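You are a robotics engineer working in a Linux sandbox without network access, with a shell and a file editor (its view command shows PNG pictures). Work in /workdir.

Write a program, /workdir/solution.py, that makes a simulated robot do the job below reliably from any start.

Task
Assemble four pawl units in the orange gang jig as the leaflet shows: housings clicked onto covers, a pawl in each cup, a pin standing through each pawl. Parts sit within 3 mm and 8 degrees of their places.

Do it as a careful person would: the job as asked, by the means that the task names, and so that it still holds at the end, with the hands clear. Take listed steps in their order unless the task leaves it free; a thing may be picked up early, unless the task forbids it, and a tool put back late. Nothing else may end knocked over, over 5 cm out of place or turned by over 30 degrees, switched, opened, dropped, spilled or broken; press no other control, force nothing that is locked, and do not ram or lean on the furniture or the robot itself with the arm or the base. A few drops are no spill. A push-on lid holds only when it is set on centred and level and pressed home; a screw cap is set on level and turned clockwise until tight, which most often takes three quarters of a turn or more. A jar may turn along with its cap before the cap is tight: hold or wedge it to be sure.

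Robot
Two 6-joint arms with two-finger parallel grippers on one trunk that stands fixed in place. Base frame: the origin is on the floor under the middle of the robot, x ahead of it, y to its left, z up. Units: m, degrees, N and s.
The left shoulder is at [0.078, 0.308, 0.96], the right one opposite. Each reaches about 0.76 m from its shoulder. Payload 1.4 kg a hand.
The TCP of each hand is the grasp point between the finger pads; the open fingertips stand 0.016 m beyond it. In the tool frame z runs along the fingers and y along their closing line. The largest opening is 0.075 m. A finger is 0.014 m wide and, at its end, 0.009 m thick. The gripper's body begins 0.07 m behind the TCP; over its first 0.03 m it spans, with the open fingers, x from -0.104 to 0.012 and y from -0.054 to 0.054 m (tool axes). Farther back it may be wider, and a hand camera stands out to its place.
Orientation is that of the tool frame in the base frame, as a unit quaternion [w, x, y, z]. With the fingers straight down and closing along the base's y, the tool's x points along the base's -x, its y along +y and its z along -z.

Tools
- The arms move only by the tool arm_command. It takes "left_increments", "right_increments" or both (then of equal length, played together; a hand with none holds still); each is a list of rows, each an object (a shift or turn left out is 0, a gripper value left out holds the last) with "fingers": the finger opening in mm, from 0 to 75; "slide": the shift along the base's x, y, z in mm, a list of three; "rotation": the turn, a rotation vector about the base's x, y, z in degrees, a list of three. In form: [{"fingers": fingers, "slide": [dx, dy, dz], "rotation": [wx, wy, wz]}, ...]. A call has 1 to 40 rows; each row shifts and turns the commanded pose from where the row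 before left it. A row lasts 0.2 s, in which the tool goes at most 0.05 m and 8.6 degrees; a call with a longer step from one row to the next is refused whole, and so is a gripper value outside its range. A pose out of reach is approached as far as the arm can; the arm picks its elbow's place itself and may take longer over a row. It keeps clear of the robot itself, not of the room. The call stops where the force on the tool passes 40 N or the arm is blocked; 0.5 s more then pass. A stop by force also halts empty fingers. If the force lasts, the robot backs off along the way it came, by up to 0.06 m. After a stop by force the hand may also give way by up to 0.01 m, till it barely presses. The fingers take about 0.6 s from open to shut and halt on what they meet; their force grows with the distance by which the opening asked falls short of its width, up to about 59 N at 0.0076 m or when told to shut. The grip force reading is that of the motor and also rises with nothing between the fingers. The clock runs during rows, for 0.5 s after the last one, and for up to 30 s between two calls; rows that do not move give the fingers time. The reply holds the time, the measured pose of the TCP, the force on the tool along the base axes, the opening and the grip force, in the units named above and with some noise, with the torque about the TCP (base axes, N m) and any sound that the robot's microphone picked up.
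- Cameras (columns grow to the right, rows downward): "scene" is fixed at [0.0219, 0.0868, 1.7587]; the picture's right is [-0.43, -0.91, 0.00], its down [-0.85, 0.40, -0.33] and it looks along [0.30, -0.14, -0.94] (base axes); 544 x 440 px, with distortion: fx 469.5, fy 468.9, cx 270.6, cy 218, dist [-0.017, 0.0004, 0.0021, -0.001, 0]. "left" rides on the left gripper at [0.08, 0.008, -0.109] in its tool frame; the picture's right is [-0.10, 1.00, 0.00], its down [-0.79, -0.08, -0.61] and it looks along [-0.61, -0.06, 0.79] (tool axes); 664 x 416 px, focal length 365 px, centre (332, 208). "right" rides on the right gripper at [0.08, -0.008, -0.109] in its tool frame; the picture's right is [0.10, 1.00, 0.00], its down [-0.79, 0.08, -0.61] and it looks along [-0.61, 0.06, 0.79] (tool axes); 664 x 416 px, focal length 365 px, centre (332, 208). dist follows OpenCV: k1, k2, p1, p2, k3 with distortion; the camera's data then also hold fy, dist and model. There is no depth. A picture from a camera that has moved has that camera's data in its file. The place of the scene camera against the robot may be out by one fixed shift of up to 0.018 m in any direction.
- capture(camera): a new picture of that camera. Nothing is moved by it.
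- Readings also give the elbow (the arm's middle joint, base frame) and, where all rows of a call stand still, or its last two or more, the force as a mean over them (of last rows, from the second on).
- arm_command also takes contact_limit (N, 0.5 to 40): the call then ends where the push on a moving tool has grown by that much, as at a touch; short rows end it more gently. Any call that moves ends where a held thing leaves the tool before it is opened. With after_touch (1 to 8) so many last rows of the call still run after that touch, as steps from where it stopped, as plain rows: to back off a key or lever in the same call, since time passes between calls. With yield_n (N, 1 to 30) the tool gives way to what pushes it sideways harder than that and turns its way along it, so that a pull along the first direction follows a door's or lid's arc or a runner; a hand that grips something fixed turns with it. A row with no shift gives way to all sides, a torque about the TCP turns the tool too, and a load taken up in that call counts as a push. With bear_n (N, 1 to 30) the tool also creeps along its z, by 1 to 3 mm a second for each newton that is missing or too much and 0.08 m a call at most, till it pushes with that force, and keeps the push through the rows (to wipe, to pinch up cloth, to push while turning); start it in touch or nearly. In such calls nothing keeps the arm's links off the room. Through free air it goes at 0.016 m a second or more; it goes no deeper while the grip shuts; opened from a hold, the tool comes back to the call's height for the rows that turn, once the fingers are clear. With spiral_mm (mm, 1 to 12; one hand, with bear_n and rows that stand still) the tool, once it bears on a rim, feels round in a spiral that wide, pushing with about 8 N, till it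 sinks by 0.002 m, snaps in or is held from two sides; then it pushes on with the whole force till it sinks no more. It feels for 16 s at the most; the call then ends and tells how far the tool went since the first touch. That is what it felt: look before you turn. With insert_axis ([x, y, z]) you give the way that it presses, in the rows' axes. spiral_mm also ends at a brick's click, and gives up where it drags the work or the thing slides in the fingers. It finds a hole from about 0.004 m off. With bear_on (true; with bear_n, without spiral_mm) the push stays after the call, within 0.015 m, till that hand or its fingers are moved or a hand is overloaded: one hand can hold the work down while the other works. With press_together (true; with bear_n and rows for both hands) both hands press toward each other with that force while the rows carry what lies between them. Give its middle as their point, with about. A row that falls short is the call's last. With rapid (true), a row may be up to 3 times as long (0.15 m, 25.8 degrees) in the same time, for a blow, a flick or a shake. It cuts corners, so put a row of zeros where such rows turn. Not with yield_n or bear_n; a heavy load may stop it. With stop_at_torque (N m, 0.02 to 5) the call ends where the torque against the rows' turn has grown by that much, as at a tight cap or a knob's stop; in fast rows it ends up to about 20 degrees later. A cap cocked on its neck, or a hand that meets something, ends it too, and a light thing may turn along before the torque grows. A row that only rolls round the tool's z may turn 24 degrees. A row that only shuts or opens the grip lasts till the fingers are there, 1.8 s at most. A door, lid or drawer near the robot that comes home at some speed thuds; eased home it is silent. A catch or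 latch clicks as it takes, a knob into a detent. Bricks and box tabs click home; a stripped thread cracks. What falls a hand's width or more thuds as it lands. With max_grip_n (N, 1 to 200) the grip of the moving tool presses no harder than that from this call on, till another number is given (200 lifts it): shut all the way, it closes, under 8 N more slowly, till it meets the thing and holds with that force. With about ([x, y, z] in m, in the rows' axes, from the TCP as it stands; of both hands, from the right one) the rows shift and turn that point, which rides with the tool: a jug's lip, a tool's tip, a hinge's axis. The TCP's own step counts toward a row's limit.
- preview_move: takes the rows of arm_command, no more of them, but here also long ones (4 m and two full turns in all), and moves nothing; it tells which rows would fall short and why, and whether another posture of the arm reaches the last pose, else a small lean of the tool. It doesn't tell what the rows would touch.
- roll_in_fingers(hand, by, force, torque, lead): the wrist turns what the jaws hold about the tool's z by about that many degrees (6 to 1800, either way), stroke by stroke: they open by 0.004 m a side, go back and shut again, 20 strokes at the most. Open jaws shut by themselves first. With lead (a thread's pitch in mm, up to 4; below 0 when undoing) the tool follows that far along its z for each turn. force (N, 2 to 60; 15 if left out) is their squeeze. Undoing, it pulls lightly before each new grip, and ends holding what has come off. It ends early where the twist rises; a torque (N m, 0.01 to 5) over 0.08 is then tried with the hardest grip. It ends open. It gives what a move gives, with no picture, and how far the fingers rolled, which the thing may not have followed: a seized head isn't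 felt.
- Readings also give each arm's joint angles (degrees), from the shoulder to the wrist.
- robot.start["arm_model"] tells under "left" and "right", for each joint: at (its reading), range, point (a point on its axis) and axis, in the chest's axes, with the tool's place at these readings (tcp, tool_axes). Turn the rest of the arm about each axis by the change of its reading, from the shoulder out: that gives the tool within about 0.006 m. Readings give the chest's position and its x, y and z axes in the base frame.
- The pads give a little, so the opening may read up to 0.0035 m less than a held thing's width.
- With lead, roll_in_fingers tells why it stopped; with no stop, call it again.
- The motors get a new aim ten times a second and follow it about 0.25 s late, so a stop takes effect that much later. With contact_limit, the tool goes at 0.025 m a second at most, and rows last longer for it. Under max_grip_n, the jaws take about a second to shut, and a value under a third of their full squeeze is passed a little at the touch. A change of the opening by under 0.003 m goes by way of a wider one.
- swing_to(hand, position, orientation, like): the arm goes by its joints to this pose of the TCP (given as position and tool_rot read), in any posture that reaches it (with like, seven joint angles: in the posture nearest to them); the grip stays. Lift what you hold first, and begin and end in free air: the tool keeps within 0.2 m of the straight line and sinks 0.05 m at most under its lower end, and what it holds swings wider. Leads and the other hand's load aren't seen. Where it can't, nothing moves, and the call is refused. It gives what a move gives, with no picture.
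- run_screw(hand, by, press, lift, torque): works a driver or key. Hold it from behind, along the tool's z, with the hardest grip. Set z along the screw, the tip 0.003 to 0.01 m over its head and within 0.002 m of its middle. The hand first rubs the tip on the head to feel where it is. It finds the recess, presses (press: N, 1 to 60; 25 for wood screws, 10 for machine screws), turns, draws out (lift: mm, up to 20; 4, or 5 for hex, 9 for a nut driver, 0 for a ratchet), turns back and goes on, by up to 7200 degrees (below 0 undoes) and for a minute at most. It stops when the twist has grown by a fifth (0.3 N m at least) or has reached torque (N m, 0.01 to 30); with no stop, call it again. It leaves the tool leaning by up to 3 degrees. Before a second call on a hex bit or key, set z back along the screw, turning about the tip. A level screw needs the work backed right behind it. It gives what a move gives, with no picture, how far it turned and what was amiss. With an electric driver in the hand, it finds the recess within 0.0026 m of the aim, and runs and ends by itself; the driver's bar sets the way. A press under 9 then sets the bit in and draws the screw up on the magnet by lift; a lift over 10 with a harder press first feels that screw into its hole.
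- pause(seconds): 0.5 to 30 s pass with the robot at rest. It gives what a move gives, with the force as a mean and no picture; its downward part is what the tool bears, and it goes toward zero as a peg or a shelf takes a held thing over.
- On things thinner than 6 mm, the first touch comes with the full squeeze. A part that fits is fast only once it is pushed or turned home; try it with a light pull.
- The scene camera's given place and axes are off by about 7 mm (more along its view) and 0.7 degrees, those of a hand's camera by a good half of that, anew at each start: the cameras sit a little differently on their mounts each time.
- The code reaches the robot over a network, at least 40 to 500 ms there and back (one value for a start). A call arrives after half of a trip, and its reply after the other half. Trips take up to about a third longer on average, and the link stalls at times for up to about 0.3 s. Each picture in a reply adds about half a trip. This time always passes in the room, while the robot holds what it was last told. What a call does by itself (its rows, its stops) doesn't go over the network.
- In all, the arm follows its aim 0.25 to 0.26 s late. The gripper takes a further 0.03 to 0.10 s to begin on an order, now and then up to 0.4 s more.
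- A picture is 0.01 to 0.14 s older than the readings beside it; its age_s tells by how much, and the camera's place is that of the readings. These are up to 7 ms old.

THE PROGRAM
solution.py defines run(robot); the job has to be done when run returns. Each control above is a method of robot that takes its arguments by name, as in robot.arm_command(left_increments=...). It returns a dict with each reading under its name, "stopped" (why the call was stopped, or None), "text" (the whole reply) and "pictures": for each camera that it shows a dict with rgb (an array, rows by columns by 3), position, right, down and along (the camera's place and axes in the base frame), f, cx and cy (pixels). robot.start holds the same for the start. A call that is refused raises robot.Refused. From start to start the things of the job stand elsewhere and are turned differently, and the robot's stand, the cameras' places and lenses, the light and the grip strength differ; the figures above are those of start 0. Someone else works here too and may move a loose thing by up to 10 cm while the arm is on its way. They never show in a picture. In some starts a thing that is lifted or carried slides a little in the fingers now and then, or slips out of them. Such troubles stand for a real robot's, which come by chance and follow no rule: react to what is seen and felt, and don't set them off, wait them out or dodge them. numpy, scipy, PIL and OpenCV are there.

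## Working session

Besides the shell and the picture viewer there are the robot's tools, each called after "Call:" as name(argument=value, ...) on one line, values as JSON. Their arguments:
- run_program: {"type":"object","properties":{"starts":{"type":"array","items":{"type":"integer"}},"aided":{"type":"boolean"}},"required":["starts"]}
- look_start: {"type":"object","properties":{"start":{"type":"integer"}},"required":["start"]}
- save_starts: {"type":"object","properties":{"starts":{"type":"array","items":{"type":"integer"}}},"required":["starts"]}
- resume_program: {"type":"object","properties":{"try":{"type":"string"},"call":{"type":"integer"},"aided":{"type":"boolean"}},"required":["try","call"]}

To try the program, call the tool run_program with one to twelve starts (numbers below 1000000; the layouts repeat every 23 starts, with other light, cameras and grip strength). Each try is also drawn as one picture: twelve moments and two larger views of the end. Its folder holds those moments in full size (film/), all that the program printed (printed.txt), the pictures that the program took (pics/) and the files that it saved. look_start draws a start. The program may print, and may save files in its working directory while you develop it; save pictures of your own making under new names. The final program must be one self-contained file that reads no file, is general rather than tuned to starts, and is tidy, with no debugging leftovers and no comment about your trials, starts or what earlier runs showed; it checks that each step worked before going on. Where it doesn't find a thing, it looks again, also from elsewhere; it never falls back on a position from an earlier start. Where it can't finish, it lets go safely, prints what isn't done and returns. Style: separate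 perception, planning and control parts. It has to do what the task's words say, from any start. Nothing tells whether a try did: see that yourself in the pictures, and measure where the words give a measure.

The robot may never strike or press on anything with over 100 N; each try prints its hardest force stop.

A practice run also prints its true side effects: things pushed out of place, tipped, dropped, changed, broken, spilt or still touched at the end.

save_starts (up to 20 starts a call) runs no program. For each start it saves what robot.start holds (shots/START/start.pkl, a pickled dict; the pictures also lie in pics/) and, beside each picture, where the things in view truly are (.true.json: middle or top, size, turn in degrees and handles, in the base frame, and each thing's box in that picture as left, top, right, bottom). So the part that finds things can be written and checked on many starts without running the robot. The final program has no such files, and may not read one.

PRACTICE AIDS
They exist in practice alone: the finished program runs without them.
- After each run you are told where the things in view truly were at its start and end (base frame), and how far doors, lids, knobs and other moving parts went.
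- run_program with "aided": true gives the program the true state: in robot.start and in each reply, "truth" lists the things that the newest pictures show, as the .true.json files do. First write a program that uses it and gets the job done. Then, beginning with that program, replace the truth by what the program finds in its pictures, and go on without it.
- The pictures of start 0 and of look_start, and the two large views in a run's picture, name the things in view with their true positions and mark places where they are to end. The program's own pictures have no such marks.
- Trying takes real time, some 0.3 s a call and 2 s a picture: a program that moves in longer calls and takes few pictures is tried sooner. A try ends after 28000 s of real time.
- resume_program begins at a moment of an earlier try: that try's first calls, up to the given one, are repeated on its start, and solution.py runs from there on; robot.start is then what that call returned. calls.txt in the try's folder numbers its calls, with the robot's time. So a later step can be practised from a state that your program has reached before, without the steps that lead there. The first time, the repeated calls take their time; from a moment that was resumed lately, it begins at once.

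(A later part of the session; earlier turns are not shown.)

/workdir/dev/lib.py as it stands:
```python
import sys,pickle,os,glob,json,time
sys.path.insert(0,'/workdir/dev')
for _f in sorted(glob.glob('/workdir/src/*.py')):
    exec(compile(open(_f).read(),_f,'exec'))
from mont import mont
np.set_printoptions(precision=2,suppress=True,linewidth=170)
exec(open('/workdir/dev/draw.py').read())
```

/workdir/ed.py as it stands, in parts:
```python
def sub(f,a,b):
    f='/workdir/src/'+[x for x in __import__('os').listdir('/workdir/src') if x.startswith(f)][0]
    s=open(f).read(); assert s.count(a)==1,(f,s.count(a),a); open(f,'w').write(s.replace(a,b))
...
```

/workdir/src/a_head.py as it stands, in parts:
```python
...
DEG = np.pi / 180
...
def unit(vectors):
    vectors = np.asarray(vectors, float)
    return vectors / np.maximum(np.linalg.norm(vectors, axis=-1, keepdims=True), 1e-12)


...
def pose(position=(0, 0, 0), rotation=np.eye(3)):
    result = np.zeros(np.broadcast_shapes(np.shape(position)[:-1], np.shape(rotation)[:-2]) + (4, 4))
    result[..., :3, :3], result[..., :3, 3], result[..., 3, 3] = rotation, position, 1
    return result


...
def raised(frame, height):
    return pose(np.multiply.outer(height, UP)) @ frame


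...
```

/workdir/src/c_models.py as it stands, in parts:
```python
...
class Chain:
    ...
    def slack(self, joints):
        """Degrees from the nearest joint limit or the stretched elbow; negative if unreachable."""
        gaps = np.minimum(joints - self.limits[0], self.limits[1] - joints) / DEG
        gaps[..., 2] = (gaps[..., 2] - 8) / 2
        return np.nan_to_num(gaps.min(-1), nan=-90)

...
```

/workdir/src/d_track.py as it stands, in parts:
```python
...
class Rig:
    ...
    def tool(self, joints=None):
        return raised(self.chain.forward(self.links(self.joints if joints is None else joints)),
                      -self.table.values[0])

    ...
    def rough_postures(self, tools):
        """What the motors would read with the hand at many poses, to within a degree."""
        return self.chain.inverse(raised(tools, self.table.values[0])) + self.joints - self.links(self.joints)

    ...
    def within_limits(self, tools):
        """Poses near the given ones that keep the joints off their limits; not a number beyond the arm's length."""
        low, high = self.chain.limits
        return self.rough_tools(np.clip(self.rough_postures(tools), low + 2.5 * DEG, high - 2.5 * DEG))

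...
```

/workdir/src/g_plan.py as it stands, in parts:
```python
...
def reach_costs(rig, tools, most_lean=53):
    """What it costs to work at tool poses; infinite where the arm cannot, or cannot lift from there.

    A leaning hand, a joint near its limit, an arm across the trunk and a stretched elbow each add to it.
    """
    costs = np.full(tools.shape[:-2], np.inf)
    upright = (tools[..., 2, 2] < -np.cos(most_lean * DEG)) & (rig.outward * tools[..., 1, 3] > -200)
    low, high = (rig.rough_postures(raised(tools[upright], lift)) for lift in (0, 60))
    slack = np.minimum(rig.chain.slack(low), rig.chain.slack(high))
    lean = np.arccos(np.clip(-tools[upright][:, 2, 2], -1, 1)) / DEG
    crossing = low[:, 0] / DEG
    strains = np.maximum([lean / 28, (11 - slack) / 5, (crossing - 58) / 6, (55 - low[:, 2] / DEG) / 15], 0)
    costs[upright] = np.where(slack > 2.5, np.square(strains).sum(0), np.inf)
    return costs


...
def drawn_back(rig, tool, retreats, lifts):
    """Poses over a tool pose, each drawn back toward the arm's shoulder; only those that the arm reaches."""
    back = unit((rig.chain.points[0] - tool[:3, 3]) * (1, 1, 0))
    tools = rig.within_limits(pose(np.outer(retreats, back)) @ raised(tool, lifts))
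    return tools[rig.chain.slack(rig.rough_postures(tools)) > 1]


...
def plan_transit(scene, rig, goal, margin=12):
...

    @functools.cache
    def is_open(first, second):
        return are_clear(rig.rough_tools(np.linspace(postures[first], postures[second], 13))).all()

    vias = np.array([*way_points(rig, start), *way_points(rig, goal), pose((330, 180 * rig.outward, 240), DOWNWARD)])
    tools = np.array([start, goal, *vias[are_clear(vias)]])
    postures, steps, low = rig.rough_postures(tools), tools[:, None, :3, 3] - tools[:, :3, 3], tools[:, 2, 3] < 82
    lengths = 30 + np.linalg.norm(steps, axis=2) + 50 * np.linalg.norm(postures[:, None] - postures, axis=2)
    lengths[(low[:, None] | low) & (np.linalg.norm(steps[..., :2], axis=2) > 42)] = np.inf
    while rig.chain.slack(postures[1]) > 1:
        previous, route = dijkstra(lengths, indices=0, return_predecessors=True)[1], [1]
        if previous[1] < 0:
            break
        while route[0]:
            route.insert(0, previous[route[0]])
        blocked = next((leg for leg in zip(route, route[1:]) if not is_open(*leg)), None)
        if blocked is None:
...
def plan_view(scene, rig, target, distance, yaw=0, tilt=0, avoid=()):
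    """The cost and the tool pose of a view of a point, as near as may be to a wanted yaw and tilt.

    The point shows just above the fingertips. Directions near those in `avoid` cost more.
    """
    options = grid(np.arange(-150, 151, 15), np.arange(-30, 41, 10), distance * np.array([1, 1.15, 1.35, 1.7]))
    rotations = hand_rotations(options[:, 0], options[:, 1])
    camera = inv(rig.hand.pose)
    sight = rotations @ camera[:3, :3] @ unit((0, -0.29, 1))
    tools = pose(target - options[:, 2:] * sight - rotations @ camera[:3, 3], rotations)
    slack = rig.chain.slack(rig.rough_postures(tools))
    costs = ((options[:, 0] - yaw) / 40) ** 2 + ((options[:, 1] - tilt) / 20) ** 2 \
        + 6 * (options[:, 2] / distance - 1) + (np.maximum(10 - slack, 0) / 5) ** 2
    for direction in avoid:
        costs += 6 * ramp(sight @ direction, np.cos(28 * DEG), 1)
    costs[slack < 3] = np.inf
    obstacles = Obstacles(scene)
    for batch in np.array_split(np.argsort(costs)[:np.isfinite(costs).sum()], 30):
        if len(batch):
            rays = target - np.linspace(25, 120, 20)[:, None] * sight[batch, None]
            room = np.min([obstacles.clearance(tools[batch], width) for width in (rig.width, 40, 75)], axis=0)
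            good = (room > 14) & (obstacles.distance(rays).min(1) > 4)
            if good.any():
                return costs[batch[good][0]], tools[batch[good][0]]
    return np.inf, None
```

```bash
cd /workdir && cat src/c_models.py | sed -n 120,244p; cat src/j_hands.py
```

```text
def housing_shape():
    return Shape([*shell_solids(0, 7.5, 0, (8.9, 8.2, 8.0, 8.25, 7.4)),
                  Solid(wall_outline(25, 25), 0, 7.95, rim="white", marked=26),
                  *lug_solids(LUGS, 0, 2.95),
                  *lug_solids(((-21.84, 30.37), (-37.4, 23.88), (-36.75, 9.05)), 7.4, 14.35, CUP, "neutral"),
                  Solid(circle(0, 0, 11.22), 7, 34.35, rim="white"),
                  Solid(circle(*CUP, 12.25), 6.5, 15.3, rim="white", side="neutral"),
                  Solid(circle(0, 0, 9.77), 0, 34.35, rim="white", bore=True),
                  Solid(circle(*CUP, 10.81), 9.3, 15.3, rim="white", bore=True),
                  Solid(circle(*CUP, 1.5, 12), 0, 9.3, rim="white", bore=True)], 0.5, 1.2, "pale")


def pawl_shape():
    """The pawl stands on its flat side, with the broad lobe along x."""
    outline = np.vstack([[(9.57, 0)], PAWL_FLANK, [(-5.93, 0)], PAWL_FLANK[::-1] * (1, -1)])
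    return Shape([Solid(outline, 0, PAWL_PLATE, side="grey"),
                  Solid(circle(0, 0, 3.8, 20), PAWL_PLATE, PAWL_HEIGHT, side="grey")], 0.25, 0.7, "dark")


def pin_shape():
    shank = circle(0, 0, 1.48, 12)
    return Shape([Solid(circle(0, 0, 0.6, 12), 0, 2.5, shank, side="pale"),
                  Solid(shank, 2.5, PIN_LENGTH - 2, side="pale"),
                  Solid(circle(0, 0, 2.46, 16), PIN_LENGTH - 2, PIN_LENGTH, side="pale")], 0.25, 0.8, "pale")


SHAPES = {"hand": hand_shape, "jig": jig_shape, "strip": strip_shape, "rack": rack_shape,
          "leaflet": leaflet_shape, "cover": cover_shape, "housing": housing_shape,
          "pawl": pawl_shape, "pin": pin_shape}


@functools.cache
def shape_of(kind):
    return SHAPES[kind]()


class Chain:
    """The nominal kinematics of one arm: a slewing joint, three pitch joints, yaw and roll."""

    def __init__(self, start, side):
        model = start["arm_model"][side]
        used = np.linalg.norm(model["axis"], axis=1) > 0.5
        chest = pose(1000 * np.array(start["chest position"]), orthogonal(np.transpose(start["chest axes"])))
        self.home = np.array(model["at"])[used] * DEG
        self.limits = np.array(model["range"])[used].T * DEG
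        self.points = apply(chest, 1000 * np.array(model["point"])[used])
        self.axes = unit(np.array(model["axis"])[used] @ chest[:3, :3].T)
        self.tool = chest @ pose(1000 * np.array(model["tcp"]), orthogonal(np.transpose(model["tool_axes"])))
        self.wrist = self.points[4] + self.axes[4] * ((self.points[5] - self.points[4]) @ self.axes[4])

    def motions(self, joints):
        """How each link has moved from its home pose, for one posture or for many."""
        motion, result = np.eye(4), []
        for axis, point, angle in zip(self.axes, self.points, np.moveaxis(joints - self.home, -1, 0)):
            rotation = turn(axis, angle)
            motion = motion @ pose(point - rotation @ point, rotation)
            result.append(motion)
        return result

    def forward(self, joints):
        return self.motions(joints)[-1] @ self.tool

    def screws(self, joints):
        """A point on each joint's axis, and the axis."""
        motions = self.motions(joints)
        return (np.array([apply(m, point) for m, point in zip(motions, self.points)]),
                np.array([m[:3, :3] @ axis for m, axis in zip(motions, self.axes)]))

    def jacobian(self, joints, point=(0, 0, 0)):
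        """How a point of the tool shifts and how the tool turns with each joint, in the base's axes."""
        points, axes = self.screws(joints)
        return np.c_[np.cross(axes, apply(self.forward(joints), point) - points), axes].T

    def fitted(self, tool, angles):
        """The posture that best agrees with rounded readings of the tool's pose and of the joints."""
        guess, weights = self.forward(angles), np.repeat([DEG, 1], 3)
        misses = np.r_[(tool - guess)[:3, 3], rotvec(tool @ inv(guess))]
        rows = self.jacobian(angles) * weights[:, None]
        return angles + np.linalg.solve(rows.T @ rows + np.eye(6), rows.T @ (misses * weights))

    def inverse(self, tool):
        """The posture for one tool pose or for many; not a number where it is out of reach."""
        slew, pitch, _, _, yaw, roll = self.axes
        base, shoulder, elbow, hand = self.points[:4]
        motion = tool @ inv(self.tool)
        q1 = angle_about(slew, self.wrist - base, motion[..., :3, :3] @ self.wrist + motion[..., :3, 3] - base)
        back = turn(slew, -q1)
        motion = pose(base - back @ base, back) @ motion
        rotation = motion[..., :3, :3]
        pointing = rotation @ roll
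        q5 = (np.arcsin(np.clip(pointing @ pitch, -1, 1)) - np.arcsin(roll @ pitch)) \
            * np.sign(np.cross(yaw, roll) @ pitch)
        total = angle_about(pitch, turn(yaw, q5) @ roll, pointing)
        rest = turn(yaw, -q5) @ turn(pitch, -total) @ rotation
        q6 = angle_about(roll, yaw, rest @ yaw)
        reach = rotation @ self.wrist + motion[..., :3, 3] - turn(pitch, total) @ (self.wrist - hand) - shoulder
        upper, fore = elbow - shoulder, hand - elbow
        cosine = (np.sum(reach ** 2, -1) - upper @ upper - fore @ fore) \
            / (2 * np.linalg.norm(upper) * np.linalg.norm(fore))
        q3 = np.arccos(np.where(np.abs(cosine) <= 1, cosine, np.nan)) - angle_about(pitch, upper, fore)
        q2 = angle_about(pitch, upper + turn(pitch, q3) @ fore, reach)
        joints = self.home + np.stack([q1, q2, q3, total - q2 - q3, q5, q6], -1)
        return (joints + np.pi) % (2 * np.pi) - np.pi

    def posture(self, tool):
        """The posture for one tool pose, with the model's rounding errors worked out."""
        return self.inverse(tool @ inv(self.forward(self.inverse(tool))) @ tool)

    def slack(self, joints):
        """Degrees from the nearest joint limit or the stretched elbow; negative if unreachable."""
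        gaps = np.minimum(joints - self.limits[0], self.limits[1] - joints) / DEG
        gaps[..., 2] = (gaps[..., 2] - 8) / 2
        return np.nan_to_num(gaps.min(-1), nan=-90)

    def loads(self, joints):
        """The torque that the links' weight puts on each joint, roughly, in newton metres."""
        points, axes = self.screws(joints)
        masses = ((1, (points[1] + points[2]) / 2, 1.2), (2, (points[2] + points[3]) / 2, 1.0),
                  (3, points[4], 0.45), (4, points[5], 0.4),
                  (5, apply(self.forward(joints), (-40, 0, -90)), 0.7))
        return sum((np.arange(6) <= link) * (np.cross(centre - points, -0.00981 * mass * UP) * axes).sum(1)
                   for link, centre, mass in masses)




class Handler:
    """Picks parts up and sets them down, steering by the hand's camera."""

    HOVER = {"cover": 45, "housing": 45, "pawl": 32, "pin": 32}
    GRIP = {"cover": 25, "housing": 30, "pawl": 25, "pin": 45}
    # Where a part is aimed on each try, in millimetres along and across the pads.
    SEARCH = ((0, 0), (0, 0), (0.9, 0), (-0.9, 0), (0, 0.7), (0, -0.7), (1.7, 0), (-1.7, 0), (0, 0))

    def __init__(self, lookout):
        self.lookout, self.scene = lookout, lookout.scene

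    def watch(self, arm, touched=(), force=0.3):
        """Takes a picture, allowing that the load and the bodies that it may have touched have moved."""
        if arm.rig.held:
            if arm.lost_hold():
                raise Trouble("the %s has left the fingers" % arm.rig.held.kind)
            self.scene.stir(arm.rig, force * np.array([0.3, 0.1, 0.3]), force * np.array([0.5, 1.5, 0.5]))
        for body in touched:
            self.scene.belief.loosen(body, force ** 2 * spread(0.6, (1.2, 1.2, 4 if body.small else 2)))
        return arm.look()

    def steer(self, arm, wanted, point, across, along, touched=()):
        """Brings a point of the tool to where `wanted`, the tool's pose by the newest picture, has it."""
        for _ in range(4):
            miss = apply(arm.rig.tool(), point) - apply(wanted(), point)
            if np.linalg.norm(miss[:2]) < across and abs(miss[2]) < along:
                return
            free = arm.creep(wanted(), point, 0.8 * across, 0.8 * along)
            self.watch(arm, touched)
            if not free:
                return

    def confirm(self, arm, part):
        """Takes a picture, which must show a part where it is thought to be."""
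        share, length = arm.look().scores.get(part, (0, 0))
        if part.missable and share < part.least_share and length > 30:
            self.lookout.lose(part)
            raise Trouble("a %s is not where it was" % part.kind)

    def hover(self, part, move):
        """Brings the open hand over a part."""
        arm = self.lookout.use(move.side)
        arm.travel(raised(part.pose @ move.grasp.pose, self.HOVER[part.kind]), move.opening)
        self.confirm(arm, part)
        return arm

    def straddle(self, arm, part, move, across, along):
        """Lowers the open fingers round a part."""
        def grasp(lift=0):
            return raised(part.pose @ move.grasp.pose, lift)

        arm.move(grasp(12 if part.small else 18), pace=7)
        self.confirm(arm, part)
        arm.move(grasp(3 if part.small else 1.5), pace=7)
        arm.look()
        self.steer(arm, grasp, FINGERTIP * UP, across, along)

    def grip(self, part, move, suits):
        """Closes the hand on a part, and does so again while the grip is shallow or isn't one that `suits`.

        A tipped part is kept in whatever grip it gets, since it would tumble if it were let go.
        """
        arm = self.hover(part, move)
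        rig, tipped = arm.rig, tilt_of(part.pose) > 12
        for last_try in (False, False, True):
            self.straddle(arm, part, move, *((1.3, 1.0) if part.small else (1.8, 1.6)))
            arm.fingers(0, max_grip_n=self.GRIP[part.kind])
            rig.unsettle(0.3)
            if rig.width > 1 and abs(rig.width - move.grasp.width + 1) < (2.2 if part.small else 3.5):
                self.scene.grab(rig, part, move.grasp)
                arm.gripped = rig.width
                self.watch(arm)
                shortfall = -(inv(move.grasp.settled) @ tool_for(rig, np.eye(4)))[2, 3]
                if last_try or tipped or shortfall < (2 if part.small else 3.5) and suits(rig):
                    return arm
                self.scene.let_go(rig, 0.5, 2)
            self.scene.belief.loosen(part, spread(0.7, 2))
            arm.fingers(move.opening)
        self.lookout.lose(part)
        raise Trouble("the fingers did not get hold of a %s" % part.kind)

    def twist(self, pawl, move, angle):
        """Turns a pawl where it sits."""
        arm = self.hover(pawl, move)
        self.straddle(arm, pawl, move, 0.7, 0.9)
        turned = pawl.pose @ flat_pose(0, 0, 0, angle)
        arm.carry(turned @ inv(pawl.pose) @ arm.rig.tool(), max_grip_n=self.GRIP["pawl"])
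        arm.rig.unsettle(0.3)
        pawl.pose = turned
        self.lift(arm, self.HOVER["pawl"])
        return arm

    def lift(self, arm, height):
        for tool in drawn_back(arm.rig, arm.rig.tool(), (0, 5, 12, 25, 50), height)[:1]:
            arm.move(tool, pace=8)

    def pick(self, part, move, suits):
        arm = self.grip(part, move, suits)
        self.lift(arm, self.HOVER[part.kind])
        self.watch(arm)
        return arm

    def line_up(self, arm, place, across, touched):
        """Brings the load to the pose that `place` gives by the newest picture."""
        rig = arm.rig
        if np.any(np.greater(apart(tool_for(rig, place()), rig.tool()), (30, 15))):
            arm.travel(tool_for(rig, raised(place(), 22)))
            self.watch(arm, touched)
        for _ in range(2):
            arm.move(tool_for(rig, raised(place(), 1)), pace=7)
            self.watch(arm, touched)
            if np.all(np.less(apart(tool_for(rig, place()), rig.tool()), (5, 2.5))):
                break
        self.steer(arm, lambda: tool_for(rig, place()), foot_of(rig), across, 2, touched)

    def sink(self, arm, place, across, touched):
        """Lowers the load to a pose, or till it touches, and looks."""
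        rig = arm.rig
        if rig.held.small:
            arm.creep(tool_for(rig, place), foot_of(rig), across, 0.7)
        else:
            arm.move(tool_for(rig, raised(place, -1.5)), pace=4, touching=True)
        rig.unsettle(0.5)
        self.watch(arm, touched, 1)

    def aims(self, arm, tries):
        """Small shifts of a pose, one for each try."""
        for offset in self.SEARCH[:tries]:
            yield pose(arm.rig.tool()[:3, :2] @ offset * (1, 1, 0) * (1 if arm.rig.held.small else 1.5))

    def lower(self, arm, place, entry, across, play, touched=(), tries=6):
        """Lines the load up at the height `entry` over its place, and brings it down to within `play` of that."""
        for shift in self.aims(arm, tries):
            self.line_up(arm, lambda: shift @ raised(place(), entry), across, touched)
            self.sink(arm, shift @ place(), across, touched)
            height = (load_pose(arm.rig) - place())[2, 3]
            if height < play and tilt_of(inv(place()) @ load_pose(arm.rig)) < 8:
                return True
            self.lift(arm, max(entry - height, 0) + 6)
            self.watch(arm, touched, 1)
        return False

    def thread(self, arm, place, pawl, housing):
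        """Leads a pin through a pawl's bore, and with the pawl on into the hole in the cup's floor."""
        rig, mouth, touched = arm.rig, SEATS["pawl"] + PAWL_HEIGHT - SEATS["pin"], (pawl, housing)

        def bore(height):
            hub = apply(pawl.pose, PAWL_HEIGHT * UP) - place()[:3, 3]
            return pose(0.75 * hub * (1, 1, 0) + height * UP) @ place()

        def floor_hole(height):
            return raised(place(), height)

        def depth():
            return mouth - (inv(place()) @ load_pose(rig))[2, 3]

        def entered():
            return depth() > 3 and np.hypot(*(load_pose(rig) - bore(0))[:2, 3]) < 2.6

        def sight():
            """Holds the tip on the camera's sight line to the hub, against whose dark it shows."""
            for below in (2.5, 6, -1):
                eye = inv(rig.held.pose)[:3, 3]
                self.line_up(arm, lambda: bore(mouth - below) @ pose((5 + below) * eye / eye[2]), 2.5, touched)
                if rig.held in self.scene.views[-1].scores:
                    return

        def probe(hole, start, end, along):
            self.steer(arm, lambda: tool_for(rig, shift @ hole(start)), foot_of(rig), 0.75, along, touched)
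            self.sink(arm, shift @ hole(end), 0.75, touched)
            self.scene.rest_tip(pawl, (0, PAWL_HEIGHT))

        for shift in self.aims(arm, len(self.SEARCH)):
            if not entered():
                sight()
                probe(bore, mouth + 3, mouth - 5.5, 1.3)
            if entered():
                probe(floor_hole, mouth - 6, -0.8, 2.2)
                if entered() and depth() > mouth - 3:
                    return True
            arm.creep(raised(rig.tool(), depth() - (6 if entered() else -4)), foot_of(rig), 1.5, 1.2)
            self.watch(arm, touched, 1)
        return False

    def press(self, arm):
        """Bears down on the load, and harder as long as it hasn't snapped home."""
        rest, snaps = arm.aim, arm.snaps
        for needed, depth in ((True, 13), (True, 13), (False, 12), (False, 10)):
            if needed or arm.snaps == snaps:
                arm.shift(-depth * UP, 6)
        arm.shift((rest - arm.aim)[:3, 3], 4)

    def release(self, arm, stroke=np.zeros(3)):
        """Opens the hand, and draws it up and away, after a stroke if one is given."""
        rig, part = arm.rig, arm.rig.held
        self.scene.let_go(rig, 1, 3)
        arm.fingers(release_width(rig.grasp.width) + 2 * (part.kind == "pin"))
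        rig.unsettle(0.3)
        if stroke.any():
            arm.move(pose(stroke - 1.5 * UP) @ rig.tool(), pace=3, touching=True)
        self.lift(arm, self.HOVER[part.kind])

    def shove(self, part, stroke):
        arm, planned = self.lookout.use(stroke.side), part.middle

        def at(tool, lift=0):
            return pose(part.middle - planned + lift * UP) @ tool

        arm.travel(at(stroke.start, 30), 0)
        self.confirm(arm, part)
        arm.move(at(stroke.start, 3 if part.small else 7), pace=7)
        arm.look()
        self.steer(arm, lambda: at(stroke.start), stroke.edge, 2, 0.9)
        self.lookout.lose(part)
        if part.small:
            arm.shift((stroke.end - stroke.start)[:3, 3], 8)
        else:
            arm.move(at(stroke.end, -1), pace=5, touching=True)
        self.lift(arm, 30)
```

```bash
cd /workdir && cat src/k_job.py; cat src/a_head.py
```

```text
class Job:
    """Builds the units in the leaflet's order: all covers, all housings, all pawls, all pins."""

    # How high over its seat a part is lined up, how exactly, and how near to the seat it must then come down.
    ENTRIES = {"cover": (24, 1.4, 2.5), "housing": (17, 1.2, 4), "pawl": (9.5, 0.7, 1.8)}
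    # How far a part may end from its seat: sideways and in height (mm), in tilt and in yaw (degrees).
    TOLERANCES = {"cover": (2.6, 1.8, 4, 6.5), "housing": (2.6, 1.5, 4, 6.5), "pawl": (2.7, 1.6, 7, 180),
                  "pin": (2.7, 2.6, 9, 180)}

    def __init__(self, robot):
        self.lookout = Lookout(robot)
        self.scene, self.handler = self.lookout.scene, Handler(self.lookout)
        self.units, self.twists = [{} for _ in STATIONS], collections.Counter()
        self.shunned = []

    def seat(self, kind, station):
        jig = self.scene.one("jig").pose
        if kind in ("cover", "housing"):
            return jig @ flat_pose(*STATIONS[station], SEATS[kind])
        housing = self.units[station]["housing"].pose
        return housing @ flat_pose(*CUP, SEATS[kind], yaw_of(inv(housing) @ jig) / 2)

    def sits_well(self, part, station):
        offset = inv(self.seat(part.kind, station)) @ part.pose
        errors = np.hypot(*offset[:2, 3]), offset[2, 3], tilt_of(offset), yaw_of(offset)
        return np.all(np.abs(errors) <= self.TOLERANCES[part.kind])

    def open_stations(self, kind):
        """The stations that are ready for a part of this kind."""
        return [station for station, unit in enumerate(self.units) if set(unit) == set(PARTS[:PARTS.index(kind)])]

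    def free_stations(self, kind, own=None):
        """The open stations at which no loose part of this kind lies, other than one's `own`."""
        others = [part for part in self.loose(kind) if part is not own]
        return [station for station in self.open_stations(kind)
                if all(apart(other.pose, self.seat(kind, station))[0] > 30 for other in others)]

    def crooked_stations(self):
        """The stations whose pawl is turned too far from the jig or its housing; it turns more exactly on its pin."""
        def crooked(unit):
            turns = [yaw_of(inv(body.pose) @ unit["pawl"].pose) for body in (self.scene.one("jig"), unit["housing"])]
            return np.abs(turns).max() > max(6.3 if "pin" in unit else 15, np.ptp(turns) / 2 + 2.5)

        return [station for station, unit in enumerate(self.units) if "pawl" in unit and crooked(unit)]

    def loose(self, kind):
        return [part for part in self.scene.all(kind) if part.loose]

    def goals(self, part):
        """The ways to leave a part at a free station: (station, pose from the seat), pose and cost of each."""
        ways = [(np.eye(4), 0)]
        if part.kind == "pawl":
            ways = [(pose(drop * UP), (drop / 2.5) ** 2) for drop in (1, 1.8, 2.6, 3.4, 4.2)]
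        elif part.kind == "pin":
            ways = [(flat_pose(0, 0, 0, yaw), 0) for yaw in range(0, 360, 15)]
        rows = [((station, way), self.seat(part.kind, station) @ way, cost)
                for station in self.free_stations(part.kind, part) for way, cost in ways]
        return [np.array([row[k] for row in rows], object if k == 0 else float) for k in range(3)]

    def fetch(self, kind):
        """Takes up a loose part and returns the arm and the planned move, or else shoves one to a better place."""
        jig = self.scene.one("jig")
        parts = sorted(self.loose(kind), key=lambda part: (part.middle[2] < 30, tilt_of(part.pose) > 12,
                                                           np.linalg.norm(part.middle - jig.middle)))
        for part in parts:
            _, places, costs = self.goals(part)
            move = len(places) and plan_move(self.scene, part, places, costs, self.shunned)
            if move:
                self.shunned.append((move.side, part.pose @ move.grasp.pose))
                return self.handler.pick(part, move, lambda rig: not move.direct or plan_release(
                    self.scene, rig, places, costs) is not None), move
        for part in parts:
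            stroke = kind != "pin" and (plan_shove if part.small else plan_drag)(self.scene, part, self.shunned)
            if stroke:
                self.shunned.append((stroke.side, stroke.start))
                return self.handler.shove(part, stroke)
        self.lookout.rounds += 1
        for part in parts:
            if part.missable:
                self.lookout.lose(part)
        raise Trouble("no %s can be picked up" % kind)

    def set_down(self, arm, wanted=None):
        """Leaves the load at a place on the way, or at any spare place."""
        part, place = arm.rig.held, plan_set_down(self.scene, arm.rig, wanted)
        if place is None:
            raise Trouble("there is no place to leave the %s" % part.kind)
        self.handler.lower(arm, lambda: place, *((13, 0.8, 3) if part.kind == "pin" else (6, 2.5, 4)), tries=3)
        self.handler.release(arm, stroke_after(place))
        if part.kind == "pawl":
            self.lookout.lose(part)
        else:
            arm.look()

    def insert(self, arm, station, way):
        """Brings the load into its seat; returns whether it got there."""
        kind, unit, snaps = arm.rig.held.kind, self.units[station], arm.snaps

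        def place():
            return self.seat(kind, station) @ way

        if kind == "pin":
            return self.handler.thread(arm, place, unit["pawl"], unit["housing"])
        entry, across, play = self.ENTRIES[kind]
        for _ in range(3):
            if not self.handler.lower(arm, place, entry - way[2, 3], across, play, list(unit.values())[-1:]):
                return False
            if kind == "housing":
                self.handler.press(arm)
            if kind != "housing" or arm.snaps > snaps:
                return True
            self.handler.lift(arm, entry)
            self.handler.watch(arm, unit.values(), 1)
        return False

    def deliver(self, arm, move):
        part = arm.rig.held
        labels, places, costs = self.goals(part)
        index = plan_release(self.scene, arm.rig, places, costs) if move.direct else None
        if index is None:
            return self.set_down(arm, None if move.direct else move.goal)
        station, way = labels[index]
        if not self.insert(arm, station, way):
            raise Trouble("a %s did not go into its place" % part.kind)
        self.handler.release(arm)
        self.units[station][part.kind] = part
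        self.examine(station, ["pin", "pawl"] if part.kind == "pin" else [part.kind], arm)

    def find_again(self, kind, station, dropped, views):
        """Finds a part afresh near its seat, in the given pictures and in more from other sides; else None."""
        small = shape_of(kind).small
        noise = spread(0.7, (2, 2, 6)) if small else spread(1.5, 3)
        for count, group in zip((3, 5), dropped_poses(kind, dropped)):
            if small and len(views) < count:
                target = apply(self.seat(kind, station), 12 * UP)
                views += self.lookout.close_views(target, 165, count - len(views), len(views))
            seat = self.seat(kind, station)
            found = views and self.scene.adopt(views, [(kind, seat @ guess, noise) for guess in group],
                                               *((0.68, 40) if kind == "pin" else (0.55, 60)))
            if not found and kind == "pin" and shank_shows(views, seat):
                found = Body(kind, seat)
                self.scene.put(found, seat, noise)
            if found:
                return found
        return None

    def enter(self, part, station):
        """Counts a part to its unit if it sits well. A pawl does however it is turned, and always under a pin."""
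        unit = self.units[station]
        if "pin" in unit or self.sits_well(part, station):
            unit[part.kind], part.loose = part, False
            unit["cover"].buried = "housing" in unit

    def examine(self, station, kinds, arm=None):
        """Checks a station's topmost parts, first with the arm that has just let go there."""
        unit, views = self.units[station], []
        for kind in kinds:
            part = unit.pop(kind)
            dropped = inv(self.seat(kind, station)) @ part.pose
            self.scene.forget(part)
            if arm and not views:
                views.append(self.handler.watch(arm, [body for body in unit.values() if not body.buried], 1))
            found = self.find_again(kind, station, dropped, views)
            if "pin" in unit and not found:
                found = part
                self.scene.put(part, self.seat(kind, station) @ dropped, spread(0.7, 3))
            if found:
                self.enter(found, station)
            else:
                self.lookout.leads[kind].append(self.seat(kind, station)[:3, 3])
        for kind in set(kinds) - set(unit):
            raise Trouble("a %s does not sit well" % kind)

    def twist(self, station):
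        """Turns a pawl right in its cup."""
        pawl = self.units[station]["pawl"]
        self.twists[station] += 1
        start, angle = raised(pawl.pose, 1), np.clip(yaw_of(inv(pawl.pose) @ self.seat("pawl", station)), -25, 25)
        move = Router(self.scene, pawl, start, [start @ flat_pose(0, 0, 0, angle)], 0, (), self.shunned).first_move()
        if not move:
            raise Trouble("a pawl cannot be turned in its cup")
        self.shunned.append((move.side, start @ move.grasp.pose))
        self.examine(station, ["pawl"], self.handler.twist(pawl, move, angle))

    def take_stock(self, kind):
        """Looks for what has gone astray, and all over if no part of this kind is at hand."""
        self.lookout.check_doubts()
        for station in self.free_stations("pin"):
            pin = self.lookout.lacks("pin") and self.find_again("pin", station, np.eye(4), [])
            if pin:
                self.enter(pin, station)
        for other in PARTS[:max(2, PARTS.index(kind) + 1)]:
            self.lookout.search(other, widely=other == kind and not self.loose(kind))

    def recover(self):
        """Frees both hands: a part that has slipped out is given up for lost, one that is still held is set down."""
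        for arm in self.lookout.arms.values():
            rig, part = arm.rig, arm.rig.held
            if part:
                arm.command([{}] * 4)
            if part and arm.lost_hold():
                self.scene.let_go(rig, 1, 3)
                self.lookout.lose(part)
            if not rig.held and rig.tool()[2, 3] < 100:
                arm.fingers(min(75, rig.width + 6))
            if rig.tool()[2, 3] < 100:
                self.handler.lift(arm, 40)
            if rig.held:
                self.handler.watch(arm, force=2)
                self.set_down(arm)

    def advance(self, kind):
        """Takes one step toward a part of this kind at each station; returns whether there was one to take."""
        crooked = [station for station in self.crooked_stations()
                   if self.twists[station] < (12 if "pin" in self.units[station] else 3)]
        if any(rig.held for rig in self.scene.rigs.values()):
            self.recover()
        elif crooked:
            self.twist(crooked[0])
        elif self.open_stations(kind):
            self.take_stock(kind)
            fetched = self.open_stations(kind) and self.fetch(kind)
            if fetched:
                self.deliver(*fetched)
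        else:
            return False
        return True

    def repeat(self, step, tries):
        """Repeats a step while it returns true or runs into trouble, but not into the same one again and again."""
        troubles = collections.Counter()
        for _ in range(tries):
            try:
                if not step():
                    return
                troubles.clear()
            except Trouble as trouble:
                print("Trouble: %s." % trouble)
                troubles[str(trouble)] += 1
                if step != self.recover:
                    self.repeat(self.recover, 3)
                if troubles[str(trouble)] > 3:
                    return

    def assemble(self):
        for kind in PARTS:
            self.repeat(functools.partial(self.advance, kind), 32)

    def report(self):
        for station, unit in enumerate(self.units):
            missing = [kind for kind in PARTS if kind not in unit]
            if missing:
                print("Not done: station %d lacks its %s." % (station + 1, ", ".join(missing)))
        for station in self.crooked_stations():
            print("Not done: the pawl at station %d is turned wrongly." % (station + 1))

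    def run(self):
        self.repeat(self.lookout.survey, 3)
        if not self.lookout.lacks("jig", "strip", "rack"):
            self.assemble()
            for station, unit in enumerate(self.units):
                if "pin" in unit:
                    self.repeat(functools.partial(self.examine, station, ["pin", "pawl"]), 1)
            self.assemble()
        self.repeat(self.recover, 3)
        for arm in self.lookout.arms.values():
            self.repeat(arm.park, 3)
        self.report()


def run(robot):
    Job(robot).run()
"""Assemble four pawl units in the orange gang jig.

The file has five parts: geometry, models, perception, planning and control.
Lengths are in millimetres. Poses are 4x4 matrices in the world frame, which is the robot's base
frame lifted to the table top. A twist is (shift, rotation vector) in the axes of its pose.
"""
import collections
import copy
import functools
import itertools

import cv2
import numpy as np
from scipy import ndimage
from scipy.sparse.csgraph import dijkstra
from scipy.spatial import ConvexHull
from scipy.spatial.transform import Rotation

DEG = np.pi / 180
AHEAD, LEFT, UP = np.eye(3)
SIDES = ("left", "right")


# ============================================================================
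# Geometry
# ============================================================================

def skew(v):
    return np.array([[0, -v[2], v[1]], [v[2], 0, -v[0]], [-v[1], v[0], 0]], float)


def unit(vectors):
    vectors = np.asarray(vectors, float)
    return vectors / np.maximum(np.linalg.norm(vectors, axis=-1, keepdims=True), 1e-12)


def turn(axis, angles):
    """Rotation matrices about a unit axis, for one angle in radians or for many."""
    k, angles = skew(axis), np.asarray(angles, float)[..., None, None]
    return np.eye(3) + np.sin(angles) * k + (1 - np.cos(angles)) * (k @ k)


def rot(vector):
    return turn(unit(vector), np.linalg.norm(vector))


def rotvec(frame):
    return Rotation.from_matrix(frame[..., :3, :3]).as_rotvec()


def orthogonal(matrix):
    u, _, vt = np.linalg.svd(matrix)
    return u @ vt


def angle_about(axis, u, v):
    """The turn about a unit axis that takes direction u to direction v."""
    return np.arctan2(np.cross(u, v) @ axis, np.sum(u * v, -1) - (u @ axis) * (v @ axis))


def pose(position=(0, 0, 0), rotation=np.eye(3)):
    result = np.zeros(np.broadcast_shapes(np.shape(position)[:-1], np.shape(rotation)[:-2]) + (4, 4))
    result[..., :3, :3], result[..., :3, 3], result[..., 3, 3] = rotation, position, 1
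    return result


def flat_pose(x, y, z, yaw=0.0):
    return pose((x, y, z), turn(UP, yaw * DEG))


def raised(frame, height):
    return pose(np.multiply.outer(height, UP)) @ frame


def inv(frame):
    back = np.swapaxes(frame[..., :3, :3], -1, -2)
    return pose(-(back @ frame[..., :3, 3:])[..., 0], back)


def apply(frame, points):
    """Carries points through one pose, or through each of many."""
    moved = np.asarray(points, float) @ np.swapaxes(frame[..., :3, :3], -1, -2)
    return moved + (frame[:3, 3] if frame.ndim == 2 else frame[..., None, :3, 3])


def from_twist(twist):
    return pose(twist[:3], rot(twist[3:]))


def to_twist(frame):
    return np.r_[frame[:3, 3], rotvec(frame)]


def adjoint(frame):
    """Carries a twist from the axes of `frame` into its parent's axes."""
    r = frame[:3, :3]
    return np.block([[r, skew(frame[:3, 3]) @ r], [np.zeros((3, 3)), r]])


def apart(first, second):
    """Distance in millimetres and angle in degrees between two poses."""
    twist = to_twist(inv(first) @ second)
    return np.linalg.norm(twist[:3]), np.linalg.norm(twist[3:]) / DEG


def yaw_of(frame):
    return np.arctan2(frame[1, 0] - frame[0, 1], frame[0, 0] + frame[1, 1]) / DEG


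def tilt_of(frame):
    return np.arccos(np.clip(frame[..., 2, 2], -1, 1)) / DEG


def spread(shift, angle):
    """Covariance of a twist from standard deviations in millimetres and degrees."""
    return np.diag(np.r_[np.broadcast_to(shift, 3), np.broadcast_to(angle, 3) * DEG] ** 2)


def grid(*axes):
    """All combinations of the given values, one to a row."""
    return np.array(list(itertools.product(*axes)), float)
```

```bash
cd /workdir && cat ed.py && cat > tmp/e90.py <<'EOF'
from ed import *
sub("g_", """    crossing = low[:, 0] / DEG
    strains = np.maximum([lean / 28, (11 - slack) / 5, (crossing - 58) / 6, (55 - low[:, 2] / DEG) / 15], 0)
""", """    (crossing, _, elbow), lifted_elbow = low.T[:3] / DEG, high[:, 2] / DEG
    strains = np.maximum([lean / 28, (11 - slack) / 5, (crossing - 58) / 6, (55 - elbow) / 15,
                          (40 - lifted_elbow) / 6], 0)
""")
sub("g_", """    \"\"\"Poses over a tool pose, each drawn back toward the arm's shoulder; only those that the arm reaches.\"\"\"
    back = unit((rig.chain.points[0] - tool[:3, 3]) * (1, 1, 0))
    tools = rig.within_limits(pose(np.outer(retreats, back)) @ raised(tool, lifts))
    return tools[rig.chain.slack(rig.rough_postures(tools)) > 1]
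""", """    \"\"\"Reachable poses over a tool pose, each drawn back toward the shoulder; those with a straight elbow last.\"\"\"
    back = unit((rig.chain.points[0] - tool[:3, 3]) * (1, 1, 0))
    tools = rig.within_limits(pose(np.outer(retreats, back)) @ raised(tool, lifts))
    postures = rig.rough_postures(tools)
    order = np.argsort(postures[:, 2] < 27 * DEG, kind="stable")
    return tools[order[rig.chain.slack(postures[order]) > 1]]
""")
sub("g_", """    lengths = 30 + np.linalg.norm(steps, axis=2) + 50 * np.linalg.norm(postures[:, None] - postures, axis=2)
""", """    lengths = 30 + np.linalg.norm(steps, axis=2) + 50 * np.linalg.norm(postures[:, None] - postures, axis=2) \\
        + 20 * np.maximum(36 - postures[:, 2] / DEG, 0)
""")
sub("g_", """    slack = rig.chain.slack(rig.rough_postures(tools))
    costs = ((options[:, 0] - yaw) / 40) ** 2 + ((options[:, 1] - tilt) / 20) ** 2 \\
        + 6 * (options[:, 2] / distance - 1) + (np.maximum(10 - slack, 0) / 5) ** 2
""", """    postures = rig.rough_postures(tools)
    slack, (shoulder, elbow) = rig.chain.slack(postures), postures.T[1:3] / DEG
    strains = np.maximum([(10 - slack) / 5, (42 - elbow) / 6, (elbow - 130) / 4, (-8 - shoulder) / 4], 0)
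    costs = ((options[:, 0] - yaw) / 40) ** 2 + ((options[:, 1] - tilt) / 20) ** 2 \\
        + 6 * (options[:, 2] / distance - 1) + np.square(strains).sum(0)
""")
sub("g_", """    costs[slack < 3] = np.inf
""", """    costs[(slack < 3) | (strains.max(0) > 2.5)] = np.inf
""")
sub("g_", """    The point shows just above the fingertips. Directions near those in `avoid` cost more.
""", """    The point shows just above the fingertips. Directions near those in `avoid` cost more, and so does
    an arm that is stretched out, or folded so far that the camera comes near the shoulder.
""")
EOF
PYTHONPATH=. python3 tmp/e90.py && cat dev/dry.py | head -80
```

```text
def sub(f,a,b):
    f='/workdir/src/'+[x for x in __import__('os').listdir('/workdir/src') if x.startswith(f)][0]
    s=open(f).read(); assert s.count(a)==1,(f,s.count(a),a); open(f,'w').write(s.replace(a,b))
def between(f,a,b,new):
    f='/workdir/src/'+[x for x in __import__('os').listdir('/workdir/src') if x.startswith(f)][0]
    s=open(f).read(); assert s.count(a)==1,(f,s.count(a),a); i=s.index(a); j=s.index(b,i+len(a)) if b else len(s); open(f,'w').write(s[:i]+new+s[j:])
# kinematic dry run: fake robot with friction, perfect perception.  dry.py LAYOUT SEED
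import sys,os
lay,seed=int(sys.argv[1]),int(sys.argv[2])
exec(open('/workdir/dev/lib.py').read())
os.makedirs(f'/workdir/tmp/dry/{lay}_{seed}',exist_ok=True); os.chdir(f'/workdir/tmp/dry/{lay}_{seed}')
rng=np.random.default_rng(seed*100+lay)
start=pickle.load(open(f'/workdir/shots/{lay}/start.pkl','rb'))
truth={}
for f in [f for n in range(lay,400,23) for f in glob.glob(f'/workdir/shots/{n}/pics/000_*.true.json')]:
    t=json.load(open(f)); t=t if isinstance(t,list) else t['things']
    for x in t:
        same=[y for y in truth.values() if y['name']==x['name']]
        if len(same)<4 and all(np.linalg.norm(np.subtract(y['centre'],x['centre']))>0.02 for y in same): truth[(x['name'],*x['centre'])]=x
truth=list(truth.values())
hidden=[]; W={'width':0,'job':None}
def rest(kind,R,c):
    sh=shape_of(kind); T=pose(rotation=R); m=apply(T,sh.middle); return pose((c[0]-m[0],c[1]-m[1],c[2]-min(0,apply(T,sh.corners)[:,2].min())),R)
pins=[x for x in truth if 'pin' in x['name']]
if not pins:
    pw=[1000*np.array(x['centre']) for x in truth if 'pawl' in x['name']]; px=min((497,547,597),key=lambda v:abs(v-np.median([p[0] for p in pw]))); py=round((np.mean([p[1] for p in pw])-440)/50)*50; pins=[{'centre':[(px-2)/1000,(py+y)/1000]} for y in SLOTS]
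X=1000*np.mean([p['centre'][0] for p in pins])+2; ys=[1000*p['centre'][1] for p in pins]; ry=min([y-o for y in ys for o in SLOTS if all(min(abs(z-(y-o)-p) for p in SLOTS)<3 for z in ys)],key=lambda r:abs((r+25)%50-25))
fix=[('rack',flat_pose(X,ry,0)),('strip',flat_pose(X-1,ry+440,0)),('jig',flat_pose(X-154,ry+219,0)),('leaflet',flat_pose(X+52,ry+181,0))]
for x in truth:
    k=x['name'].split()[-1]; c=1000*np.array(x['centre'])
    if k in('cover','housing'): fix.append((k,rest(k,turn(UP,x['yaw']*DEG),(c[0],c[1],0))))
    elif k=='pawl':
        R=turn(UP,rng.uniform(0,6.3))@turn(LEFT,x['tilt']*DEG)@turn(UP,(x['yaw']+90)*DEG)
        T=rest(k,R,(c[0],c[1],0))
        if c[2]>759: T=pose((0,0,16))@T
        else:
            while shape_of('strip').distance(apply(inv(fix[1][1])@T,shape_of('pawl').skin)).min()<=0: T=raised(T,0.5)
        hidden.append((k,T))
if len(sys.argv)>3:
    _g=dict(globals()); exec(open('/workdir/dev/wrap.py').read().replace("Scene.observe=_observe","").replace("Arm.move=_move","").replace("Arm.command=_command",""),_g)
    _sc=_g['load'](sys.argv[3]).scene
    fix=[(b.kind,b.pose) for b in _sc.bodies if b.kind not in('pin','pawl')]; hidden=[('pawl',b.pose) for b in _sc.all('pawl')]
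    X,ry=_sc.one('rack').pose[:2,3]
counts={k:sum(f[0]==k for f in fix+hidden) for k in PARTS[:3]}
if min(counts.values())<4: print('incomplete truth',len(pins),counts)
def _disc(scene,view):
    while fix:
        k,T=fix.pop(); scene.put(Body(k,T),T,spread(0.1,0.01))
discover=_disc
def _obs0(s,side,pic):
    rig=s.rigs[side]; v=View.__new__(View); v.pose=rig.camera(); v.rig=rig; v.scores={b:(0.9,100) for b in s.bodies}; s.views=s.views[-3:]+[v]
    for b in W.get('moved',[]): v.scores[b]=(0,100)
    return v
Scene.observe=_obs0
Belief.tie=Belief.measure=Belief.drop=Belief.fade=lambda *a,**k:None
def _grab(s,rig,body,grasp):
    body.pose=inv(rig.camera())@body.pose@grasp.pose@inv(grasp.settled); body.carrier,rig.held,rig.grasp=rig.side,body,grasp
Scene.grab=_grab
def _adopt0(s,views,guesses,*a):
    k,T,_=guesses[k0:=int(guesses[0][0] in('cover','housing'))]
    if k=='pawl' and rng.random()<0.25: T=T@flat_pose(0,0,0,rng.choice([-10,10]))
    b=Body(k,T); s.put(b,T,0); views[-1].scores[b]=(0.9,100); return b
Scene.adopt=_adopt0
def _found(scene,kind,place,reach):
    for h in [h for h in hidden if h[0]==kind and np.linalg.norm((h[1][:3,3]-place)[:2])<reach]:
        hidden[:]=[x for x in hidden if x is not h]; scene.put(Body(kind,h[1]),h[1],0)
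discover_pawls=lambda scene,views,c,r:(len(views)>1 and _found(scene,"pawl",c,r),[])[1]
_lose=Lookout.lose
def _lose0(s,part):
    T=part.pose
    if part in W.get('moved',[]):
        W['moved']=[]
        for _ in range(500):
            d=turn(UP,rng.uniform(0,6.3))@AHEAD*rng.uniform(70,100); c=part.middle+d
            ob=Obstacles(s.scene,[part])
            if ob.distance(np.array([[c[0],c[1],9]]))[0]>part.shape.radius+3 and c[0]>X-270 and c[0]<680 and c[1]>ry-300: break
        T=rest(part.kind,T[:3,:3],(c[0],c[1],0)); log('MOVED',part.kind,c.round())
        if part.kind!='pawl': fix.append((part.kind,T)); return _lose(s,part)
    elif part.kind=='pawl':
        t=float(tilt_of(T)); c=part.middle
        if t<80 or W.pop('shoved',0): T=rest('pawl',turn(UP,rng.uniform(0,6.3)),(c[0],c[1],0))
        else: T=rest('pawl',turn(UP,rng.uniform(0,6.3))@turn(LEFT,110*DEG)@turn(UP,rng.choice([0,120,240])*DEG+np.pi),(c[0],c[1],0))
        while Obstacles(s.scene,[part]).distance(apply(T,part.shape.skin)).min()<=0: T=raised(T,0.5)
    hidden.append((part.kind,T)); _lose(s,part)
Lookout.lose=_lose0
_grip=Handler.grip
```

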